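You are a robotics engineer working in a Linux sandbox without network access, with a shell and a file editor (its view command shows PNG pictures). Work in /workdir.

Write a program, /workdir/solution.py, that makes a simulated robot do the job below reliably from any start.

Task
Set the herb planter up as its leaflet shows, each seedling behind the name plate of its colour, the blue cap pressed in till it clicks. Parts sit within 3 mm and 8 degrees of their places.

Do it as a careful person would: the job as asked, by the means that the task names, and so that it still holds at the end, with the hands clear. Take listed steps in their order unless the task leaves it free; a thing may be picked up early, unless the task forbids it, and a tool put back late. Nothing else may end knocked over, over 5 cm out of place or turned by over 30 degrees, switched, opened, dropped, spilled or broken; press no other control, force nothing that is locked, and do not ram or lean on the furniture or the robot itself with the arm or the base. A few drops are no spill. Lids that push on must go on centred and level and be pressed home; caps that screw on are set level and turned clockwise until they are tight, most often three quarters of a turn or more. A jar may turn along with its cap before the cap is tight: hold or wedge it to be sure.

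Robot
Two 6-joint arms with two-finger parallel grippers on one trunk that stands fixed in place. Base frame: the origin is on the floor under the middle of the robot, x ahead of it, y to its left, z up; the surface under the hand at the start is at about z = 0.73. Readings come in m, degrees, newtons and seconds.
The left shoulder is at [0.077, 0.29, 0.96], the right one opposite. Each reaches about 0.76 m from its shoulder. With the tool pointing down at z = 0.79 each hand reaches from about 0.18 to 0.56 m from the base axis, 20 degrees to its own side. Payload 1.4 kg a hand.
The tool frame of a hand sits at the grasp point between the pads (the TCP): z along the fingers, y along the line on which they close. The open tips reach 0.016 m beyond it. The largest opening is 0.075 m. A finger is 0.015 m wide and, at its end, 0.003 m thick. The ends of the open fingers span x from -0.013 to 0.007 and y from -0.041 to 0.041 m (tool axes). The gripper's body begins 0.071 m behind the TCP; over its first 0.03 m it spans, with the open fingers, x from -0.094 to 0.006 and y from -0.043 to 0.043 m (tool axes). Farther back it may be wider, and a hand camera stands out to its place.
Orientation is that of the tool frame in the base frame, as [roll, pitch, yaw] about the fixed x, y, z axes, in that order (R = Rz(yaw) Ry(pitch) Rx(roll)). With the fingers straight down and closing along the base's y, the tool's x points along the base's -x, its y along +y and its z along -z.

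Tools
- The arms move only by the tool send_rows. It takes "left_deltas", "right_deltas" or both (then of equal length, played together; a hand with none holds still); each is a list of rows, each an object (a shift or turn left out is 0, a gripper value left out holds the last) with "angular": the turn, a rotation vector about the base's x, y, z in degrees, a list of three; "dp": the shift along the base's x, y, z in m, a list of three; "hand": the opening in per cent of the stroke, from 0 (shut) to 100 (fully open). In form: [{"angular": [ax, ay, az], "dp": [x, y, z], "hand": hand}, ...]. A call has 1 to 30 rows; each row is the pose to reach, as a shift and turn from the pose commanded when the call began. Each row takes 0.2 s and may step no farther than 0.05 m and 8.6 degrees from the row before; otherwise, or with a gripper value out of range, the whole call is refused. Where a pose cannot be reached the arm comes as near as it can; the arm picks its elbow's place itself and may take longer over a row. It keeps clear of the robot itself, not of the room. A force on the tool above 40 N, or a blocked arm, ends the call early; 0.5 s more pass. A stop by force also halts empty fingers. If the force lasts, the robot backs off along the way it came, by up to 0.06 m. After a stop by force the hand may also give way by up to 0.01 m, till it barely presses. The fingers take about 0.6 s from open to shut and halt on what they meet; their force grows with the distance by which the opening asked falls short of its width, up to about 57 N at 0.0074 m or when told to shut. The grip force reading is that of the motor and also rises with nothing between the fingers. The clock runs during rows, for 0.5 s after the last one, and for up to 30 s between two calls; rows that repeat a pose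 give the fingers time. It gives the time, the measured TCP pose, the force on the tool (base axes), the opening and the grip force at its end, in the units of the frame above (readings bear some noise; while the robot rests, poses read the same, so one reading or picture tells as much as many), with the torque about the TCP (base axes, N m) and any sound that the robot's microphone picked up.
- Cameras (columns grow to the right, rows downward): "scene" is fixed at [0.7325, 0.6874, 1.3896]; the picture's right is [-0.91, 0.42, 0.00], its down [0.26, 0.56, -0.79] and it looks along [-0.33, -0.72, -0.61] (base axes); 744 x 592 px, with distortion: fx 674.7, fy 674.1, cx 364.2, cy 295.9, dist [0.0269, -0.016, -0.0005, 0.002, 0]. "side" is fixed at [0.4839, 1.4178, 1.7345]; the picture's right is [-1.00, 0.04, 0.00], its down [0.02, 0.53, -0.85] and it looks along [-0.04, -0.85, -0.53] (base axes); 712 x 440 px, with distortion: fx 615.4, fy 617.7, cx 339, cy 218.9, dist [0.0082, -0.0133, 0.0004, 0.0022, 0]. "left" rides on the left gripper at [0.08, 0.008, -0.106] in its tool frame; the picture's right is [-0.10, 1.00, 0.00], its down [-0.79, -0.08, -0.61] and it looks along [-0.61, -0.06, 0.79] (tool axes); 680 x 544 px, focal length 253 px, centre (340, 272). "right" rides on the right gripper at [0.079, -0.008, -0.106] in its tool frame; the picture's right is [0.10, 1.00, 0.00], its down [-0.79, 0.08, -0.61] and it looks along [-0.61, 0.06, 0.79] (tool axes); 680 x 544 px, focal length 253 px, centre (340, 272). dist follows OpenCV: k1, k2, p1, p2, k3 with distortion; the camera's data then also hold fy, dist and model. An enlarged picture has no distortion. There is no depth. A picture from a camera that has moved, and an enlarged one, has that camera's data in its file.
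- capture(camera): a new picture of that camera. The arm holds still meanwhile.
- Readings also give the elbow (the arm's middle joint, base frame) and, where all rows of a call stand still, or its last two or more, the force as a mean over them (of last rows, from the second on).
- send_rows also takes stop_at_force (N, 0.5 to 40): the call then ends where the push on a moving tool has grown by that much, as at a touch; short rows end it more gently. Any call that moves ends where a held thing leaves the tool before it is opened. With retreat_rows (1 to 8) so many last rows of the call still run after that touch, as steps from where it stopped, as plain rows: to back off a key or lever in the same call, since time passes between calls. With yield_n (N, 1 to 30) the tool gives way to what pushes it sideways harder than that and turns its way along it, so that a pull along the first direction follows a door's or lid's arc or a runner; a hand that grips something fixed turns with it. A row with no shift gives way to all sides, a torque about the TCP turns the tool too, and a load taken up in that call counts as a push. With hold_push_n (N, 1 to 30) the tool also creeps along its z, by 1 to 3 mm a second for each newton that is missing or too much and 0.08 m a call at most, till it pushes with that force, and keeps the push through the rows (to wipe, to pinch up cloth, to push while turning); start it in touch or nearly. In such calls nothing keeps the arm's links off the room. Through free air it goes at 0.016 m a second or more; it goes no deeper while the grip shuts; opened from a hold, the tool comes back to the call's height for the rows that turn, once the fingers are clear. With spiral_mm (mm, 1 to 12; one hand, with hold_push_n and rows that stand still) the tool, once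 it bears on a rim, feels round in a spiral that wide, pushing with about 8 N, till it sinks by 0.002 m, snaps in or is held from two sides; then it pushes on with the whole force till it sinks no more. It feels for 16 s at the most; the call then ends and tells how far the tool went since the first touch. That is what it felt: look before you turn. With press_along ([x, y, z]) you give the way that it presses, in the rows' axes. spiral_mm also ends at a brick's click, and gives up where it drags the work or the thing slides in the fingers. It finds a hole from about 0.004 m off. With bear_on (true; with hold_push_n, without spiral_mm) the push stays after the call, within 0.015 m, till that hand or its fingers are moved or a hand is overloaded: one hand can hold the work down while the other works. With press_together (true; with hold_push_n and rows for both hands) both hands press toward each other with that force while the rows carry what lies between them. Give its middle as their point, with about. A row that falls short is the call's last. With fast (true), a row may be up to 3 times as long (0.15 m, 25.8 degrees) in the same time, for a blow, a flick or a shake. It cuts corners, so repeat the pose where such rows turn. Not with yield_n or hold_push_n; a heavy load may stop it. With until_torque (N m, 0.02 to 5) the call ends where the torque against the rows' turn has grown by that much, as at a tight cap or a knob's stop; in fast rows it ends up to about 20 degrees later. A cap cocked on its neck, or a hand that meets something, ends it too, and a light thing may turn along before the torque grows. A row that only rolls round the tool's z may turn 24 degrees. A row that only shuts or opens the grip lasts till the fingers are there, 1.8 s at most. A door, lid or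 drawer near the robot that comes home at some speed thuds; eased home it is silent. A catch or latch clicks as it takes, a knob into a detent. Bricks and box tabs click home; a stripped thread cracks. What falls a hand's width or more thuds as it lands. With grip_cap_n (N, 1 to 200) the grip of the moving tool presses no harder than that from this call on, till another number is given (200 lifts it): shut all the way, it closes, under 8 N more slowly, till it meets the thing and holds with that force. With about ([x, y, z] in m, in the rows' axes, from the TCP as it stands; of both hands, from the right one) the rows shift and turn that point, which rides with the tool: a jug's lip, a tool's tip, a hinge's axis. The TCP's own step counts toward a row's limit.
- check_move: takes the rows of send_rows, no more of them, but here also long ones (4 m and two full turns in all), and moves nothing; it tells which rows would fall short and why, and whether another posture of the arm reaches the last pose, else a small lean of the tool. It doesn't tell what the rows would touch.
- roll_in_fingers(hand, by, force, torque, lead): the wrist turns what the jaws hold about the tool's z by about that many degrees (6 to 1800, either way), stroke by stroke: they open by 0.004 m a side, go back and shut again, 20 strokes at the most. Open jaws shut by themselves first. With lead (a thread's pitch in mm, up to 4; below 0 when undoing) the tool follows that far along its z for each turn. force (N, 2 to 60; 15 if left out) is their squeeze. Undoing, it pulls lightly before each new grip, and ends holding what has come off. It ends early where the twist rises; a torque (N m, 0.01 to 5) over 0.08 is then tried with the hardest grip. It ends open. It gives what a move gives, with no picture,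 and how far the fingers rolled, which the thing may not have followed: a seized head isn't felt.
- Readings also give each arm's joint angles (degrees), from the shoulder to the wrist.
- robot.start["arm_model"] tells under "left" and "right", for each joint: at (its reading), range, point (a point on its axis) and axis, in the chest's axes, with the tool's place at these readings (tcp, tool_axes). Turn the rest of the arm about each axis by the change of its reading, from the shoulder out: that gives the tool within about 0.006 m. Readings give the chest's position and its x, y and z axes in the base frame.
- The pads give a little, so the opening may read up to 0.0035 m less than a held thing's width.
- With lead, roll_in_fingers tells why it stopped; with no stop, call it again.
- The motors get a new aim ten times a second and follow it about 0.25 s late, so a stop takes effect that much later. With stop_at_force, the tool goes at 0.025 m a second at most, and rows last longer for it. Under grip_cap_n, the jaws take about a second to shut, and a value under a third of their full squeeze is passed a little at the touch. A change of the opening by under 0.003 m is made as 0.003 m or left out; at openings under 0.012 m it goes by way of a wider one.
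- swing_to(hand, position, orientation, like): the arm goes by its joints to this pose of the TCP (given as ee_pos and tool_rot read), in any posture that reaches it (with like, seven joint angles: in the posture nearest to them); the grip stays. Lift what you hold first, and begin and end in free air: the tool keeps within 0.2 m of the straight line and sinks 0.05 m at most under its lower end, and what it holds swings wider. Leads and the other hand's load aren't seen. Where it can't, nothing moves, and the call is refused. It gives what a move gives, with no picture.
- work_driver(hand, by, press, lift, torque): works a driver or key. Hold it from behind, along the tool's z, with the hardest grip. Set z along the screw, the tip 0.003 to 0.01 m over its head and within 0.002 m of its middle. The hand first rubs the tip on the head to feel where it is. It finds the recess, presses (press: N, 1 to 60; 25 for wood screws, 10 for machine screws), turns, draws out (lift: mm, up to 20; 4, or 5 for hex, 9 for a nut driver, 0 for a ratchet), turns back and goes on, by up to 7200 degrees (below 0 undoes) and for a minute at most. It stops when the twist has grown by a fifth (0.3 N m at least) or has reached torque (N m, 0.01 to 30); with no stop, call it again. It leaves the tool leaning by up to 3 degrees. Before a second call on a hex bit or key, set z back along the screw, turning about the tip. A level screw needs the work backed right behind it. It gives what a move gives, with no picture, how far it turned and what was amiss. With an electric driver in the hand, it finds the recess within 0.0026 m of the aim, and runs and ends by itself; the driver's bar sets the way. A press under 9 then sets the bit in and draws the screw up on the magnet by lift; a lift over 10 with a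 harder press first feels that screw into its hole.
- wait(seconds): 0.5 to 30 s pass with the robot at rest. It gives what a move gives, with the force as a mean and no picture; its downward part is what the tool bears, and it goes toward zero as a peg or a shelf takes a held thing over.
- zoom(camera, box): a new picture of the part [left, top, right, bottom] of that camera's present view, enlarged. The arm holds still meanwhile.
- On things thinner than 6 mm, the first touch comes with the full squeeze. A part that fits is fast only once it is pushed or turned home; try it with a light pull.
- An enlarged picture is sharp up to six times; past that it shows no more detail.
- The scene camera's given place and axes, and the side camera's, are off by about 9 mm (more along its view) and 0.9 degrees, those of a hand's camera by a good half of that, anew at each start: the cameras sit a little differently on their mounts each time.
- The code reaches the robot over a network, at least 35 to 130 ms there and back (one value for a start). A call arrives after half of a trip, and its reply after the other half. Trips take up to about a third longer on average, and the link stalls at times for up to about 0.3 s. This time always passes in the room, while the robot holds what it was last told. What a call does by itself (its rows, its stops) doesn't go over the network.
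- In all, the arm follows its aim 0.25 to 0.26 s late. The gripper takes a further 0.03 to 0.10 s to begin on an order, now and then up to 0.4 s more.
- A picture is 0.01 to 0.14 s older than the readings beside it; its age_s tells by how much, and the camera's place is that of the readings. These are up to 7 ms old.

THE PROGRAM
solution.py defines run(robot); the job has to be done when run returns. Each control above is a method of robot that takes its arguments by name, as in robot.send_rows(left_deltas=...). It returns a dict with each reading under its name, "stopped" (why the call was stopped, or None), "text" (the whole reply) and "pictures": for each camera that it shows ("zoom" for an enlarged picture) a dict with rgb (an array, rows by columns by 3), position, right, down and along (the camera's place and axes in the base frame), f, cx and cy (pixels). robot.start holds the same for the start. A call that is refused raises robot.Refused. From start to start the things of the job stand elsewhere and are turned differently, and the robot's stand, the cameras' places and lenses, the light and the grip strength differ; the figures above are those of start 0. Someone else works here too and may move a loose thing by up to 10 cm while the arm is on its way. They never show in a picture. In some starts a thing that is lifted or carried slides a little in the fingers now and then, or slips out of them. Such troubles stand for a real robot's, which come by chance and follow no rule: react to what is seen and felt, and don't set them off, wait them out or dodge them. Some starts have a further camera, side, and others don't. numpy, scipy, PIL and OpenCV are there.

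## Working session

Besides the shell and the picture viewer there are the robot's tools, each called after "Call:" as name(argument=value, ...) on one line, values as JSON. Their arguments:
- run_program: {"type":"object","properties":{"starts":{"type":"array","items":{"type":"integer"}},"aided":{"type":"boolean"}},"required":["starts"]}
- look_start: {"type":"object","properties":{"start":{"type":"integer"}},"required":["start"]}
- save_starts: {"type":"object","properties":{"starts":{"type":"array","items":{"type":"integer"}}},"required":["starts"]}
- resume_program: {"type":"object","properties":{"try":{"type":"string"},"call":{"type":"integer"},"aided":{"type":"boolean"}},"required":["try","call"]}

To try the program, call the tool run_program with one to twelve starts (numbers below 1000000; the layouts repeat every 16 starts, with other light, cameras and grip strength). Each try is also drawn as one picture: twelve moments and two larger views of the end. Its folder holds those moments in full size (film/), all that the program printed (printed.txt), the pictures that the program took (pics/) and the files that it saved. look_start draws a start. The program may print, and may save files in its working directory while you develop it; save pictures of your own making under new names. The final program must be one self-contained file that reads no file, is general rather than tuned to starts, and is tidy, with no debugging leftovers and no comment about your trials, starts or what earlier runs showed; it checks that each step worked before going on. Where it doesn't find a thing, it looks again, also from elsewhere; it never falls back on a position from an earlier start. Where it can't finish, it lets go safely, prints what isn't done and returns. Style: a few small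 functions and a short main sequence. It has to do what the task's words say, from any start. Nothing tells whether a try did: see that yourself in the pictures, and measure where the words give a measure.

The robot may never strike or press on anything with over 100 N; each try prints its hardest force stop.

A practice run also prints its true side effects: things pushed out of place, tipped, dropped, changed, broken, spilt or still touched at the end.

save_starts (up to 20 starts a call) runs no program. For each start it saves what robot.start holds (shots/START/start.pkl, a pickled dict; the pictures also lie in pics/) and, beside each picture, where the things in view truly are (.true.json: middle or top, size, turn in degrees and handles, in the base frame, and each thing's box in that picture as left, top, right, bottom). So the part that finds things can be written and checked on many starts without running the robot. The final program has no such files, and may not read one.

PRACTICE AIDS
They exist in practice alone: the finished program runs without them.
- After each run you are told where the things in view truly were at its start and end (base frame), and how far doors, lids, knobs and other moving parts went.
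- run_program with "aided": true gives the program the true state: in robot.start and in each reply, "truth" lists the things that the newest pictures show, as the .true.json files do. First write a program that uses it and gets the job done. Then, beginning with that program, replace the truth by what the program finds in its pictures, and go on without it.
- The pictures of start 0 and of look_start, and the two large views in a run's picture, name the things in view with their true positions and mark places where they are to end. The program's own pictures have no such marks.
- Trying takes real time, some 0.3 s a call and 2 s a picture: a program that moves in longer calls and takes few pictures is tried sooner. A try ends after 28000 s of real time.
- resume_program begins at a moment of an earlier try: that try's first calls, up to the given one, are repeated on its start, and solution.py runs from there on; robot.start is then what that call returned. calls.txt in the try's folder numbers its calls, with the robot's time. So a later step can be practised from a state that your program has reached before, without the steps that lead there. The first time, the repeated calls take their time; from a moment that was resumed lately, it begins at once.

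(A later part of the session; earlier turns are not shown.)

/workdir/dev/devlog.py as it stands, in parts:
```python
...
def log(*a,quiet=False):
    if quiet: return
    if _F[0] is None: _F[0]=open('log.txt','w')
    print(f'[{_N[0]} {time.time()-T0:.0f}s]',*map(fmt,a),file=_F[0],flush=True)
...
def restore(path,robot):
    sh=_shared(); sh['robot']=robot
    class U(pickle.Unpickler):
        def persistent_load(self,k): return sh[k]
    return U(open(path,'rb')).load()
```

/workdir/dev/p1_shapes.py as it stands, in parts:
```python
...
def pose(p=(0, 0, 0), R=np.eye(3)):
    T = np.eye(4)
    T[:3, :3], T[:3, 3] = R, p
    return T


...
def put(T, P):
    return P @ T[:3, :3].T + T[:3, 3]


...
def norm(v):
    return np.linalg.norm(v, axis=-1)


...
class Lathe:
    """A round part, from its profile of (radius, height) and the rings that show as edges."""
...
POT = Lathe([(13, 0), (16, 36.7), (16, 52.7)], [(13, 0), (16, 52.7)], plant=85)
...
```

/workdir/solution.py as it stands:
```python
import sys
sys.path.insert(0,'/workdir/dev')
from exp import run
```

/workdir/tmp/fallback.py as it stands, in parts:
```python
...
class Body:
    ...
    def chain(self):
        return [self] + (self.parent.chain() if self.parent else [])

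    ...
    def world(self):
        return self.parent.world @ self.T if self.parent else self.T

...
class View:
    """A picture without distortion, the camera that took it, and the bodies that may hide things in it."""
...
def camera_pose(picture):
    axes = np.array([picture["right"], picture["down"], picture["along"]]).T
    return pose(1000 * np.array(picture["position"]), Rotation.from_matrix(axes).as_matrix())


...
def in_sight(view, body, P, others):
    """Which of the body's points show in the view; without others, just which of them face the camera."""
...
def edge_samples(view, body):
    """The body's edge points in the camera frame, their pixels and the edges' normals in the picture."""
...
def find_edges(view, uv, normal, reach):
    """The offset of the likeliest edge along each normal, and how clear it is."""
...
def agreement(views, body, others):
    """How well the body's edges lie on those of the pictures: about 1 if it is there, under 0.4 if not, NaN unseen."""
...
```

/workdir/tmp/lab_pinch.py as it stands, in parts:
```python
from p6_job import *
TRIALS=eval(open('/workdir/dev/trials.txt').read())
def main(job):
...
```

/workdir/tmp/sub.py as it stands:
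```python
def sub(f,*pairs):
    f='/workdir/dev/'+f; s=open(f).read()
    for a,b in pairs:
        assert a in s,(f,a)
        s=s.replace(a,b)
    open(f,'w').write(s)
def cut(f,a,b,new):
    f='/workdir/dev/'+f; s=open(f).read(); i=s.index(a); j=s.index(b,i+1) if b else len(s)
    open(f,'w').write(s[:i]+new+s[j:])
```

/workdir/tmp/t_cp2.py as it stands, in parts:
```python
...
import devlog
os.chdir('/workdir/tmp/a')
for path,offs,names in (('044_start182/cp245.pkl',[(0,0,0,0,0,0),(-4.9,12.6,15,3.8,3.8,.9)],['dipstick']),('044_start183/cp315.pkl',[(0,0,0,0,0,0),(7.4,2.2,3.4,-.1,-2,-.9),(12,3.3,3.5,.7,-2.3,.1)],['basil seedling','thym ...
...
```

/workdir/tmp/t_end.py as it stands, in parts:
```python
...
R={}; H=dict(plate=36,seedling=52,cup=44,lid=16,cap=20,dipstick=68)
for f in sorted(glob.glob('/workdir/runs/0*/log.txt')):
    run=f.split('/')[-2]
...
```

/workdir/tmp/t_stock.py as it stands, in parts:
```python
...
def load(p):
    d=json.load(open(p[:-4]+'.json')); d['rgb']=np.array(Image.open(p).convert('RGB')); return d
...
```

View /workdir/tmp/v.png

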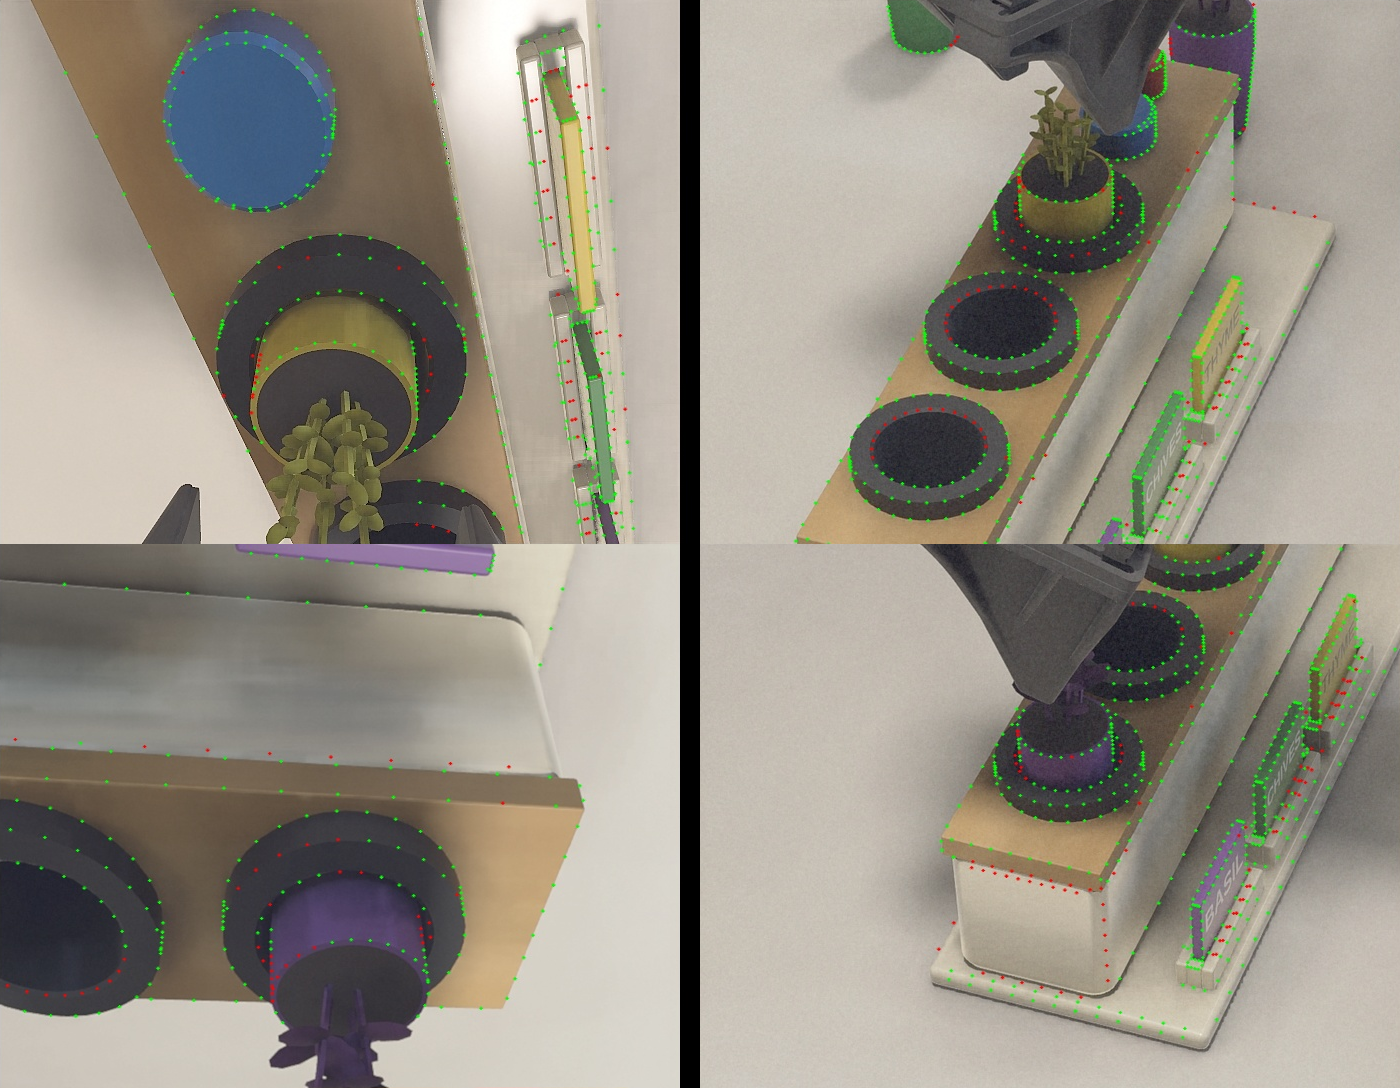

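```bash
cd /workdir; cat runs/054_start240/pics/$(ls runs/054_start240/pics | grep zoom.json | tail -1); echo; sed -n 478,490p runs/054_start240/calls.txt; ls runs/054_start240/pics | grep "^48.*png"; cat > tmp/t_pot.py <<'EOF'
import sys,os,re,glob,json; sys.path.insert(0,'/workdir/dev'); os.chdir('/workdir/tmp/a')
from p6_job import *
import devlog
from PIL import Image
cases=[]
for run in ['054_start240','054_start243','054_start248','053_start213','053_start229','054_start252']:
    d='/workdir/runs/'+run; L=open(d+'/log.txt').read()
    for n in [int(n) for n in re.findall(r'--- call (\d+) \w+ seedling',L)][1:]:
        job=devlog.restore(f'{d}/cp{n}.pkl',None); views=[]
        for k in range(n-5,n+1):
            for f in glob.glob(f'{d}/pics/{k:03d}_zoom.json'):
                p=json.load(open(f)); p['rgb']=np.array(Image.open(f[:-4]+'png').convert('RGB'))
                eye=min(job.eyes,key=lambda e:norm(e.camera.world[:3,3]-1000*np.array(p['position'])))
                views.append(View(p,eye.camera,eye.hiders))
        for pot in job.things:
            if pot.shape is POT and pot.parent: cases.append((job,views,pot,pot.T))
print(len(cases),[len(c[1]) for c in cases])
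def score(top,rt,rm):
    sh=Lathe([(13,0),(rm,36.7),(rt,top)],[(13,0),(rt,top)],plant=85); S=[]
    for job,views,pot,T in cases:
        pot.shape=sh; pot.T=pose((*(put(T,np.array([0,0,52.]))[:2]),pot.seat[2,3])); pot.slack=np.array([1,1,0,0,0,0.])
        for e in job.eyes: e.mover.slack=np.zeros(6)
        for b in pot.chain()[1:]: b.slack=np.zeros(6)
        fit([(v,pot) for v in views],job.things,(4,3,2))
        r=[]
        for v in views:
            P,Q,uv,nn=edge_samples(v,pot); s=in_sight(v,pot,P,job.things)
            if s.any():
                o,c=find_edges(v,uv[s],nn[s],3); r+=list(c*np.exp(-(o/1.)**2))
        S.append(np.mean(r))
    return np.mean(S)
for top in (52.7,53.5,54.3,55.1):
    print(top,[[round(score(top,rt,rm),3) for rm in (rt-1,rt-.5,rt)] for rt in (15.2,15.6,16,16.4)],flush=True)
EOF
python3 tmp/t_pot.py 2>&1 | sed 's/np.float64//g'
```

```text
{"position": [0.2476, -0.4121, 1.0796], "right": [-0.7476, 0.6608, -0.0667], "down": [0.1321, 0.2463, 0.9601], "along": [0.6509, 0.709, -0.2715], "f": 427.9, "cx": 250.7, "cy": 411.0, "age_s": 0.049}
478 518.1 s zoom
479 518.2 s zoom
480 521.4 s send_rows
481 522.6 s send_rows
482 524.4 s send_rows
483 525.5 s wait
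484 526.5 s wait
485 526.6 s capture
486 526.7 s zoom
487 526.8 s zoom
488 526.9 s zoom
489 532.2 s send_rows
490 536.8 s send_rows
482_right.png
483_zoom.png
486_right.png
487_zoom.png
numpy/_core/fromnumeric.py:3860: RuntimeWarning: Mean of empty slice.
  return _methods._mean(a, axis=axis, dtype=dtype,
numpy/_core/_methods.py:144: RuntimeWarning: invalid value encountered in scalar divide
  ret = ret.dtype.type(ret / rcount)
18 [2, 1, 1, 1, 3, 3, 3, 1, 1, 0, 4, 4, 3, 1, 1, 1, 3, 3]
52.7 [[(nan), (nan), (nan)], [(nan), (nan), (nan)], [(nan), (nan), (nan)], [(nan), (nan), (nan)]]
53.5 [[(nan), (nan), (nan)], [(nan), (nan), (nan)], [(nan), (nan), (nan)], [(nan), (nan), (nan)]]
54.3 [[(nan), (nan), (nan)], [(nan), (nan), (nan)], [(nan), (nan), (nan)], [(nan), (nan), (nan)]]
55.1 [[(nan), (nan), (nan)], [(nan), (nan), (nan)], [(nan), (nan), (nan)], [(nan), (nan), (nan)]]
```

```bash
cd /workdir; ls runs/054_start240/pics | grep png | tail -32 | tr '\n' ' '; echo; tail -42 runs/054_start240/calls.txt | awk '{printf "%s:%s ",$1,$4}'
```

```text
570_zoom.png 571_zoom.png 572_zoom.png 580_left.png 581_zoom.png 582_zoom.png 583_zoom.png 588_right.png 589_zoom.png 592_right.png 593_zoom.png 596_zoom.png 600_left.png 604_right.png 605_zoom.png 606_zoom.png 607_zoom.png 612_right.png 613_zoom.png 614_zoom.png 615_zoom.png 618_right.png 619_zoom.png 620_zoom.png 621_zoom.png 628_right.png 629_zoom.png 630_zoom.png 631_zoom.png 633_zoom.png 634_zoom.png 637_zoom.png 
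551:wait 552:zoom 553:send_rows 554:send_rows 555:wait 556:capture 557:wait 558:wait 559:capture 560:zoom 561:zoom 562:zoom 563:send_rows 564:wait 565:wait 566:wait 567:capture 568:zoom 569:zoom 570:zoom 571:send_rows 572:wait 573:capture 574:zoom 575:zoom 576:zoom 577:send_rows 578:send_rows 579:send_rows 580:send_rows 581:wait 582:wait 583:capture 584:zoom 585:zoom 586:zoom 587:send_rows 588:zoom 589:zoom 590:wait 591:wait 592:zoom 
```

```bash
cd /workdir; python3 - <<'EOF'
s=open('tmp/t_pot.py').read()
s=s.replace("""        for k in range(n-5,n+1):
            for f in glob.glob(f'{d}/pics/{k:03d}_zoom.json'):
""","""        C=[int(l.split()[0]) for l in open(d+'/calls.txt') if l.split()[-1] in ('zoom','capture')]; F=[f for f in sorted(glob.glob(d+'/pics/*.json')) if '/000_' not in f]; assert len(C)==len(F),(len(C),len(F))
        for k,f in zip(C,F):
            if n-5<k<=n and 'zoom' in f:
""")
open('tmp/t_pot.py','w').write(s)
EOF
python3 tmp/t_pot.py 2>&1 | sed 's/np.float64//g'
```

```text
18 [3, 3, 3, 3, 3, 3, 3, 3, 3, 4, 4, 4, 4, 4, 4, 2, 3, 3]
52.7 [[(0.305), (0.314), (0.356)], [(0.334), (0.367), (0.435)], [(0.355), (0.405), (0.474)], [(0.388), (0.537), (0.535)]]
53.5 [[(0.361), (0.378), (0.407)], [(0.387), (0.456), (0.51)], [(0.393), (0.436), (0.54)], [(0.437), (0.57), (0.564)]]
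54.3 [[(0.414), (0.419), (0.431)], [(0.449), (0.511), (0.572)], [(0.413), (0.455), (0.607)], [(0.5), (0.647), (0.639)]]
55.1 [[(0.406), (0.402), (0.402)], [(0.416), (0.471), (0.536)], [(0.427), (0.475), (0.573)], [(0.455), (0.572), (0.559)]]
```

```bash
cd /workdir; sed -i 's/for top in (52.7,53.5,54.3,55.1)/for top in (53.8,54.1,54.4)/; s/for rm in (rt-1,rt-.5,rt)\] for rt in (15.2,15.6,16,16.4)/for rm in (rt-.8,rt-.5,rt-.25,rt)] for rt in (16.3,16.55,16.8,17.1)/' tmp/t_pot.py; python3 tmp/t_pot.py 2>&1 | sed 's/np.float64//g'
```

```text
18 [3, 3, 3, 3, 3, 3, 3, 3, 3, 4, 4, 4, 4, 4, 4, 2, 3, 3]
53.8 [[(0.508), (0.597), (0.693), (0.703)], [(0.492), (0.556), (0.518), (0.481)], [(0.436), (0.405), (0.419), (0.428)], [(0.329), (0.36), (0.376), (0.381)]]
54.1 [[(0.55), (0.643), (0.742), (0.752)], [(0.518), (0.573), (0.541), (0.505)], [(0.437), (0.416), (0.429), (0.443)], [(0.341), (0.372), (0.405), (0.381)]]
54.4 [[(0.532), (0.63), (0.734), (0.739)], [(0.536), (0.602), (0.559), (0.516)], [(0.468), (0.44), (0.438), (0.458)], [(0.355), (0.401), (0.426), (0.402)]]
```

```bash
cd /workdir; python3 - <<'EOF'
s=open('tmp/t_pot.py').read()
s=s.replace("""re.findall(r'--- call (\\d+) \\w+ seedling',L)][1:]""","""re.findall(r'--- call (\\d+) ',L)][1:]""")
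s=s.replace("if pot.shape is POT and pot.parent: cases.append((job,views,pot,pot.T))","""vs=[v for v in views if pot.shape is POT and not pot.parent and v.f/norm(v.camera.world[:3,3]-pot.T[:3,3])>1.8 and agreement([v],pot,job.things)>.6]
            if vs: cases.append((job,vs,pot,pot.T))""")
s=s.replace("def score(top,rt,rm):","def score(rb,knee):").replace("Lathe([(13,0),(rm,36.7),(rt,top)],[(13,0),(rt,top)],plant=85)","Lathe([(rb,0),(16.3,knee),(16.3,54.2)],[(rb,0),(16.3,54.2)],plant=85)")
s=s.replace("pot.T=pose((*(put(T,np.array([0,0,52.]))[:2]),pot.seat[2,3]))","pot.T=T")
s=s[:s.index('for top in')]+"""cases=cases[::max(1,len(cases)//25)]
for rb in (12.5,13,13.5,14,14.5): print(rb,[round(score(rb,k),3) for k in (20,25,30,36,42,48)],flush=True)
"""
open('tmp/t_pot2.py','w').write(s)
EOF
python3 tmp/t_pot2.py 2>&1 | sed 's/np.float64//g' | cut -c1-200
```

```text
108 [1, 1, 1, 1, 1, 2, 2, 1, 2, 2, 2, 1, 1, 1, 1, 1, 2, 2, 1, 2, 3, 2, 1, 1, 2, 2, 3, 3, 3, 2, 3, 2, 1, 3, 1, 1, 2, 1, 1, 3, 1, 2, 2, 2, 1, 1, 1, 1, 1, 3, 1, 2, 1, 4, 3, 4, 4, 4, 3, 4, 1, 3, 3, 3, 4, 
12.5 [(0.525), (0.553), (0.606), (0.673), (0.639), (0.567)]
13 [(0.541), (0.574), (0.64), (0.768), (0.777), (0.663)]
13.5 [(0.501), (0.531), (0.592), (0.692), (0.732), (0.676)]
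14 [(0.475), (0.506), (0.542), (0.582), (0.609), (0.597)]
14.5 [(0.444), (0.456), (0.48), (0.508), (0.538), (0.551)]
```

```bash
cd /workdir/tmp; python3 -c "
from sub import *
sub('p1_shapes.py',('POT = Lathe([(13, 0), (16, 36.7), (16, 52.7)], [(13, 0), (16, 52.7)], plant=85)','POT = Lathe([(13, 0), (16.3, 39), (16.3, 54.2)], [(13, 0), (16.3, 54.2)], plant=85)'))"
python3 - <<'EOF'
s=open('t_pot.py').read()
s=s.replace("""re.findall(r'--- call (\\d+) \\w+ seedling',L)][1:]""","""re.findall(r'--- call (\\d+) ',L)][1:]""")
s=s.replace("if pot.shape is POT and pot.parent: cases.append((job,views,pot,pot.T))","""vs=[v for v in views if pot.shape is SH and v.f/norm(v.camera.world[:3,3]-pot.world[:3,3])>1.8 and agreement([v],pot,job.things)>.55]
            if vs: cases.append((job,vs,pot,pot.T))""")
s=s.replace("cases=[]","cases=[]; K=sys.argv[1]; SH=globals()[K]")
s=s.replace("def score(top,rt,rm):","def score(x):").replace("Lathe([(13,0),(rm,36.7),(rt,top)],[(13,0),(rt,top)],plant=85)","make(*x)")
s=s.replace("pot.T=pose((*(put(T,np.array([0,0,52.]))[:2]),pot.seat[2,3]))","pot.T=pose((*(put(T,np.array([0,0,SH.top]))[:2]),pot.seat[2,3])) if pot.parent else T")
s=s.replace("print(len(cases),[len(c[1]) for c in cases])","")
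s=s[:s.index('for top in')]+"""cases=cases[::max(1,len(cases)//30)]; print(len(cases),sum(bool(c[2].parent) for c in cases))
x,make={'CUP':([16.2,19,20,19.3,36.3,25.5,44,18.3],lambda a,b,c,d,e,f,g,h:Lathe([(a,0),(b,c),(d,e),(f,e+.01),(f,g)],[(a,0),(f,e),(f,g),(h,g)],bore=17.5)),
 'CAP':([9.3,9.9,8,13.4,18.8,12.3,20],lambda a,b,c,d,e,f,g:Lathe([(a,0),(b,1.5),(b,c),(d,c+.01),(d,e),(f,g)],[(a,0),(d,c),(d,e),(f,g)]))}[K]
x=np.array(x,float); best=score(x); print(best)
for step in (.4,.2):
    for i in range(len(x)):
        for sg in (1,-1):
            moved=False
            while True:
                y=x.copy(); y[i]+=sg*step*(8 if K=='CUP' and i==2 else 1); s=score(y)
                if s>best+.002: x,best,moved=y,s,True
                else: break
            if moved: break
    print(list(x.round(2)),best,flush=True)
"""
open('t_cup.py','w').write(s)
EOF
(python3 t_cup.py CUP > a/out.txt 2>&1 & python3 t_cup.py CAP > b/out.txt 2>&1; wait); cat a/out.txt b/out.txt | sed 's/np.float64//g' | cut -c1-200
```

```text
35 23
0.6777488557567194
[(16.2), (19.0), (20.0), (19.3), (36.3), (25.5), (44.0), (18.7)] 0.7380843111742424
[(16.2), (19.0), (20.0), (19.3), (36.3), (25.5), (44.2), (18.9)] 0.7784042678119042
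50 41
0.7823753188054132
[(8.9), (9.9), (8.0), (13.4), (18.8), (12.3), (20.0)] 0.7858783246735521
[(8.9), (9.9), (8.2), (13.4), (18.8), (12.3), (20.2)] 0.8062593404037196
```

```bash
cd /workdir/tmp; python3 -c "
from sub import *
sub('p1_shapes.py',('(16.3, 54.2)], [(13, 0), (16.3, 54.2)]','(16.3, 54.1)], [(13, 0), (16.3, 54.1)]'),('(18.3, 44)], bore','(18.9, 44)], bore'))"; cd ..; grep -H "slipped" runs/*/printed.txt | cut -c1-150; echo; cat runs/04[2-9]*/printed.txt runs/05*/printed.txt | sort | uniq -c | sort -rn | cut -c1-170
```

```text
runs/024_start100/printed.txt:Looking again, as the lid slipped out of the fingers.
runs/030_start143/printed.txt:Looking again, as the lid slipped out of the fingers.
runs/033_start157/printed.txt:Looking again, as the cup 3 slipped out of the fingers.

     29 The planter is set up.
     13 Looking again, as the cup 3 is out of reach.
      9 Looking again, as the lid is out of reach.
      9 Looking again, as the lid is not where it was.
      6 Looking again, as the chives plate is out of reach.
      6 Looking again, as the basil plate is out of reach.
      4 Looking again, as the thyme plate is out of reach.
      3 Looking again, as the cap is not where it was.
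      2 Looking again, as the fingers missed the cap.
      2 Looking again, as the cup 1 is not where it was.
      1 TypeError: cannot unpack non-iterable NoneType object
      1 Traceback (most recent call last):
      1 Not seen in place: lid, cap, dipstick, cup 1, cup 2, cup 3, basil seedling, chives seedling, thyme seedling.
      1 Not seen in place: cup 3, basil seedling, chives seedling, thyme seedling.
      1 Not seen in place: chives plate, lid, cap, dipstick, cup 1, cup 2, cup 3, basil seedling, chives seedling, thyme seedling.
      1 Not seen in place: basil plate, chives plate, thyme plate, lid, cap, dipstick, cup 1, cup 2, cup 3, basil seedling, chives seedling, thyme seedling.
      1 Looking again, as the thyme seedling does not show clearly where it was put.
      1 Looking again, as the lid sits askew in the fingers.
      1 Looking again, as the lid does not show clearly where it was put.
      1 Looking again, as the fingers missed the cup 3.
      1 Looking again, as the fingers missed the cup 2.
      1 Looking again, as the cup 2 is not where it was.
      1 Looking again, as the cup 2 has been moved.
      1 Looking again, as the arm did not get where it was sent.
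      1   File "<frozen runpy>", line 88, in _run_code
      1   File "<frozen runpy>", line 203, in _run_module_as_main
      1   File "/workdir/dev/labjob.py", line 6, in main
      1   File "/workdir/dev/exp.py", line 13, in run
      1     import labjob; return labjob.main(job)
      1     arm,heading,G=rim_pinch(cup,job.arms,job.bodies())
      1     ^^^^^^^^^^^^^
      1                           ~~~~~~~~~~~^^^^^
```

```bash
cd /workdir; for r in 024_start100 030_start143 033_start157; do echo == $r; grep -v " find \|--- call\|refind\|moving\|register" runs/$r/log.txt | grep -B7 -A7 "slipped" | cut -c1-220 | head -18; done; for r in runs/04[2-9]* runs/05*; do grep -l "out of reach" $r/printed.txt; done
```

```text
== 024_start100
[23 527s] placed [102. 104.  95. 106.  99.] [-0.6  0.1 -0.5  0.1 -0.1 -0.3]
[23 528s] lid left final width 58 [-22.8 535.1 -44.6 144.7   7.8  14.5] [-32.1 478.3  10.2 144.4   6.4  12.5]
[24 546s] pick 1.05 [ 3.1  7.9 44.8  1.5  0.2 -1. ] [ 0.2  4.9 -3.6  1.6  0.4 -1.6]
[25 554s] pick 1.01 [ 2.2  2.2 -0.1  0.1 -0.1  0.2] [ 0.2  4.3 -3.3  1.6  0.2 -1.6]
[26 560s] pick 1.00 [-0.9  0.5 -1.2 -0.   0.4 -0.3] [ 0.2  4.3 -3.3  1.6  0.2 -1.5]
[26 567s] held 56.90 1.01 [-0.2 -0.1 -0.1 -0.4 -0.  -0. ]
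[26 571s]   ! stopped in row 6 (left hand): the held thing left the tool; the commanded pose is now the measured one stopped in row 6 (left hand): the held thing left the tool; the commanded pose is now the measured one 
[26 571s] TROUBLE the lid slipped out of the fingers
[27 611s] lid left final width 58 [-23.1 533.9 -45.5 144.3   8.2  14.8] [-32.5 478.7   9.3 144.    6.5  12.4]
[28 637s] pick 1.05 [ 0.9  2.6 44.7  0.8  0.8 -0.9] [ 0.1  2.7 -3.2  1.5  0.3 -1.8]
[29 645s] pick 1.01 [ 1.3  1.5 -0.3  0.1 -0.3  0.1] [ 0.1  2.7 -3.2  1.5  0.  -1.9]
[29 650s] held 56.90 0.99 [-0.2  1.7 -0.  -0.2  0.   0.5]
[30 677s] hover [-2.9  2.1 14.1 -0.1  1.  -0.4] 1.23 [103. 101.  83.  83.  62.] [-0.3  1.7 -0.  -0.1  0.   0.4]
[31 699s] hover [ 1.8  0.6  6.  -0.1 -0.7 -0.1] 1.19 [104. 101. 101. 107. 105.] [-0.3  1.6 -0.  -0.4  0.1  0.6]
[32 720s] hover [-0.5 -0.7 -1.4 -0.1  0.4 -0.1] 1.21 [102. 103. 100. 105. 104.] [-0.3  1.6 -0.2 -0.3  0.1  0.5]
== 030_start143
[18 209s] lower 0.00 [ 0.4 -0.3  0.5 -0.4 -0.1 -0.2]
[19 216s] placed [102. 107.  89. 102.  93.] [-0.1 -0.  -0.3  0.2 -0.  -0. ]
[19 217s] lid right final width 58 depth 7 [ 20.3 520.4 -30.1 161.2  -5.8 -14.3] [ 31.  436.9  24.7 161.1  -5.4 -12.9]
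[20 221s] pick 2 1.03 [-0.   1.4 53.1 -0.1 -0.8 -0.3] [ 0.5  3.2 -3.1  1.2  1.2  0.2]
[21 225s] pick 2 1.06 [ 0.1 -0.9 -0.6 -0.1  0.4  0. ] [ 0.5  3.3 -3.2  1.2  1.3  0.1]
[21 228s] held 57.10 1.08 [ 0.  -0.7  0.   0.1 -0.  -0.2]
[21 229s]   ! stopped in row 6 (right hand): the held thing left the tool; the commanded pose is now the measured one stopped in row 6 (right hand): the held thing left the tool; the commanded pose is now the measured on
[21 229s] TROUBLE the lid slipped out of the fingers
[22 251s] lid right final width 58 depth 7 [ 19.6 520.8 -33.7 162.1  -5.8 -15.9] [ 30.4 440.1  21.1 161.9  -5.2 -13.8]
[23 259s] pick 2 1.05 [ 2.9 -2.1 46.4 -0.1 -0.1  0.5] [ 0.4  2.8 -3.4  1.2  1.1  0.1]
[24 262s] pick 2 1.07 [ 0.7 -0.7 -0.5 -0.6 -0.3 -0.2] [ 0.5  3.1 -3.3  1.3  1.2  0.1]
[24 265s] held 57.10 1.06 [-0.  -0.5  0.   0.   0.1 -0.2]
[25 275s] hover [ 1.9  0.4 15.6  0.1 -0.3 -0.4] 1.17 [ 98. 106. 103. 109. 104.] [-0.1 -0.5  0.1  0.2  0.1 -0.3]
[26 286s] hover [-1.1 -0.3  4.7 -0.1  0.4  0.2] 1.15 [ 97. 103. 102. 108. 103.] [-0.4 -0.5  0.4  0.1  0.1 -0.3]
[27 295s] hover [-0.3  0.9  0.8  0.3  0.  -0.1] 1.16 [101. 107. 103. 110. 107.] [-0.4 -0.6  0.4  0.   0.1 -0.3]
== 033_start157
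[93 1205s] seat chives seedling nan
[94 1233s] lost cup 1 0.52
[94 1234s] seat cup 1 1.05
[94 1234s] seat chives seedling 0.10
[96 1249s] hover [-9.4 -8.   8.7 -0.8  2.1 -0.5] 0.31 [39. 31. 12. 13. 35.] [-1.1  2.2  4.1 -1.1  1.  -0.4]
[96 1249s] TROUBLE the cup 3 sits askew in the fingers
[96 1251s]   ! stopped in row 1 (left hand): the held thing left the tool; the commanded pose is now the measured one stopped in row 1 (left hand): the held thing left the tool; the commanded pose is now the measured one
[96 1251s] TROUBLE the cup 3 slipped out of the fingers
[96 1265s] seat cup 3 0.52
[96 1267s] seat chives seedling 0.10
[97 1282s] seat cup 3 0.61
[97 1284s] seat chives seedling nan
[98 1299s] seat cup 3 0.63
[98 1301s] seat chives seedling 0.10
[99 1304s] TROUBLE the cup 3 is not to be seen
runs/042_start177/printed.txt
runs/044_start184/printed.txt
runs/044_start191/printed.txt
```

```bash
cd /workdir; cat dev/head.txt; cat tmp/build.py; python3 tmp/build.py tmp/built.py; wc tmp/built.py; awk 'length>120{c++} length>130{d++} END{print c, d}' tmp/built.py; python3 - <<'EOF'
import ast,re,collections
src=open('/workdir/tmp/built.py').read(); t=ast.parse(src)
words=collections.Counter(re.findall(r'[A-Za-z_]\w*',src))
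names=set()
for n in ast.walk(t):
    if isinstance(n,(ast.FunctionDef,ast.ClassDef)): names.add(n.name)
    if isinstance(n,ast.Name) and isinstance(n.ctx,ast.Store): names.add(n.id)
    if isinstance(n,ast.Attribute) and isinstance(n.ctx,ast.Store): names.add(n.attr)
print([n for n in names if words[n]<2])
for f in ast.walk(t):
    if isinstance(f,ast.FunctionDef):
        st={n.id for n in ast.walk(f) if isinstance(n,ast.Name) and isinstance(n.ctx,ast.Store)}|{a.arg for a in f.args.args}
        ld={n.id for n in ast.walk(f) if isinstance(n,ast.Name) and isinstance(n.ctx,ast.Load)}
        if st-ld-{'_','self'}: print(f.name,st-ld-{'_','self'})
        if f.end_lineno-f.lineno>27: print('long',f.name,f.end_lineno-f.lineno)
at={n.attr for n in ast.walk(t) if isinstance(n,ast.Attribute) and isinstance(n.ctx,ast.Store)}-{n.attr for n in ast.walk(t) if isinstance(n,ast.Attribute) and isinstance(n.ctx,ast.Load)}
print(at)
EOF
```

```text
"""Sets up the herb planter in the leaflet's order: name plates, lid, cap, dipstick, cups and seedlings.

The parts are found by fitting their shapes to the cameras' pictures. The same fits tell where the hands
truly are, so each part is picked and placed by sight, eased into its seat by touch and looked at again.
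"""
import re,sys
out=[]
for f in 'p1_shapes p2_fit p3_reach p4_arm p5_find p6_job'.split():
    L=[l for l in open(f'/workdir/dev/{f}.py').read().split('\n') if not l.rstrip().endswith('#dbg') and not re.match(r'from p\d_',l)]
    out.append('\n'.join(L).strip('\n'))
head=open('/workdir/dev/head.txt').read()
open(sys.argv[1] if len(sys.argv)>1 else '/workdir/solution.py','w').write(head+'\n\n\n'.join(out)+'\n')
 1566 10521 77488 tmp/built.py
19 1
[]
slot_in {'views'}
long slot_in 32
edges {'eye'}
edges {'eye'}
long look 38
{'mount'}
```

```bash
cd /workdir; for f in dev/p[1-6]*.py; do awk -v f=$f 'length>120 && !/#dbg/{print f":"NR": "$0}' $f; done; grep -n "mount" dev/p*.py | cut -c1-120
```

```text
dev/p2_fit.py:91:     crest = np.clip((strength - .008) * 40, 0, 1) * np.clip(3 * strength / (cv2.dilate(strength, np.ones((5, 5))) + 1e-6) - 1.5, 0, 1)
dev/p2_fit.py:183:     origin, stiffness = [(anchors or {}).get(b, b.T) for b in free], np.maximum(np.ravel([b.slack for b in free]), 1e-4) ** -2.
dev/p3_reach.py:106:     return [Grip(0, low, range(0, 360, step), lean, depth, width, cost) for low, depth, cost, leans in kinds for lean in leans]
dev/p3_reach.py:114:     + [Grip(x, 6, [spin], lean, 7, 22, 1 + (x / 55) ** 2) for x in (-124, -60, 4) for spin in (90, 270) for lean in LEANS],
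dev/p3_reach.py:115:     CUP: round_grips(51.4, (32, 9, 0, LEANS), (38, 6, 5, LEANS), (32, 9, 0, STEEP), (35, 6, 2, STEEP), (37, 2, 20, (65, 67))),
dev/p4_arm.py:105:         self.radial_offsets, self.lack = [], 0  # an arm that stops short of its readings lacks twice that at full stretch
dev/p4_arm.py:133:         rows = [{"dp": list(np.round(shift / 1000, 6)), "angular": list(np.round(spin, 3))} for shift, spin in zip(shifts, spins)]
dev/p4_arm.py:253:         if subject and not helped and (alone or showing(views, subject, things) < (.75 if subject.shape is LID else .55)):
dev/p5_find.py:33:               Thing("dipstick", STICK, "red", lid, (STICK_X, 0, LID_Z[1])), Thing("dipstick block", STAND, "wood"), *cups,
dev/p5_find.py:35:               *[Thing(f"{herb} plate", PLATE, HERBS[herb], trough, (x, SLOT_Y, SLOT_Z)) for herb, x in zip(HERBS, CUP_X)]]
dev/p5_find.py:110:     least = {POT: .84, TROUGH: .95}.get(body.shape, .7)  # jars can look much like pots, the leaflet's foot like a trough
dev/p6_job.py:6: # Where the lid lies to draw a part along its x: with its end hole round a seedling, or on a cup with two pegs behind it.
dev/p6_job.py:9: SEATED = {PLATE: (5, 2.5, 5), LID: (5, 2, 1.5), CAP: (2.5, 2.2, 6), STICK: (3, 3, 7), CUP: (3.5, 3.5, 7), POT: (4.5, 4.5, 7)}
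dev/p6_job.py:119:     hover(arm, lambda: goal() @ pose((0, .9 * front, 0)) @ leaning(end, 3.5, 13.5, 8), holder, bodies, np.array([2, .9]))
dev/p6_job.py:256:         self.eyes = [Eye(robot, name, self.things) for name in ("scene", "side") if name in robot.start["pictures"]] + self.arms
dev/p6_job.py:330:         return part.shape in CATCHES and distance(part.world[:3, 3], self.arms) > 680 and self.pick_cost(part, part.world) > 8
dev/p6_job.py:338:         poses = np.array([pose(here, turn(0, 0, spin)) @ catch for spin in range(0, 360, 12) for catch in CATCHES[far.shape]])
dev/p6_job.py:347:             resting = np.min([costs + 1000 * (LID.dist(put(inv(T), here + pull + (0, 0, 66))) < 35) for T, costs in rests], 0)
dev/p6_job.py:407:         return not part.held, part.troubles // 2, distance(part.world[:3, 3], self.arms) if part in self.things else np.inf
dev/p4_arm.py:108:        self.mount = self.camera.T
dev/p4_arm.py:215:        """Find how the camera really sits on its mount, from the fingers' edges at two openings."""
dev/p4_arm.py:216:        pairs, mount = [], Body(self.camera.T, slack=(3, 3, 6, .4, .4, .4))
dev/p4_arm.py:219:            pairs.append((View(self.picture([240., 190., 440., 350.]), mount), Body(np.eye(4), self.ha
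dev/p4_arm.py:220:        search(pairs, mount)
dev/p4_arm.py:222:        self.camera.T = mount.T
```

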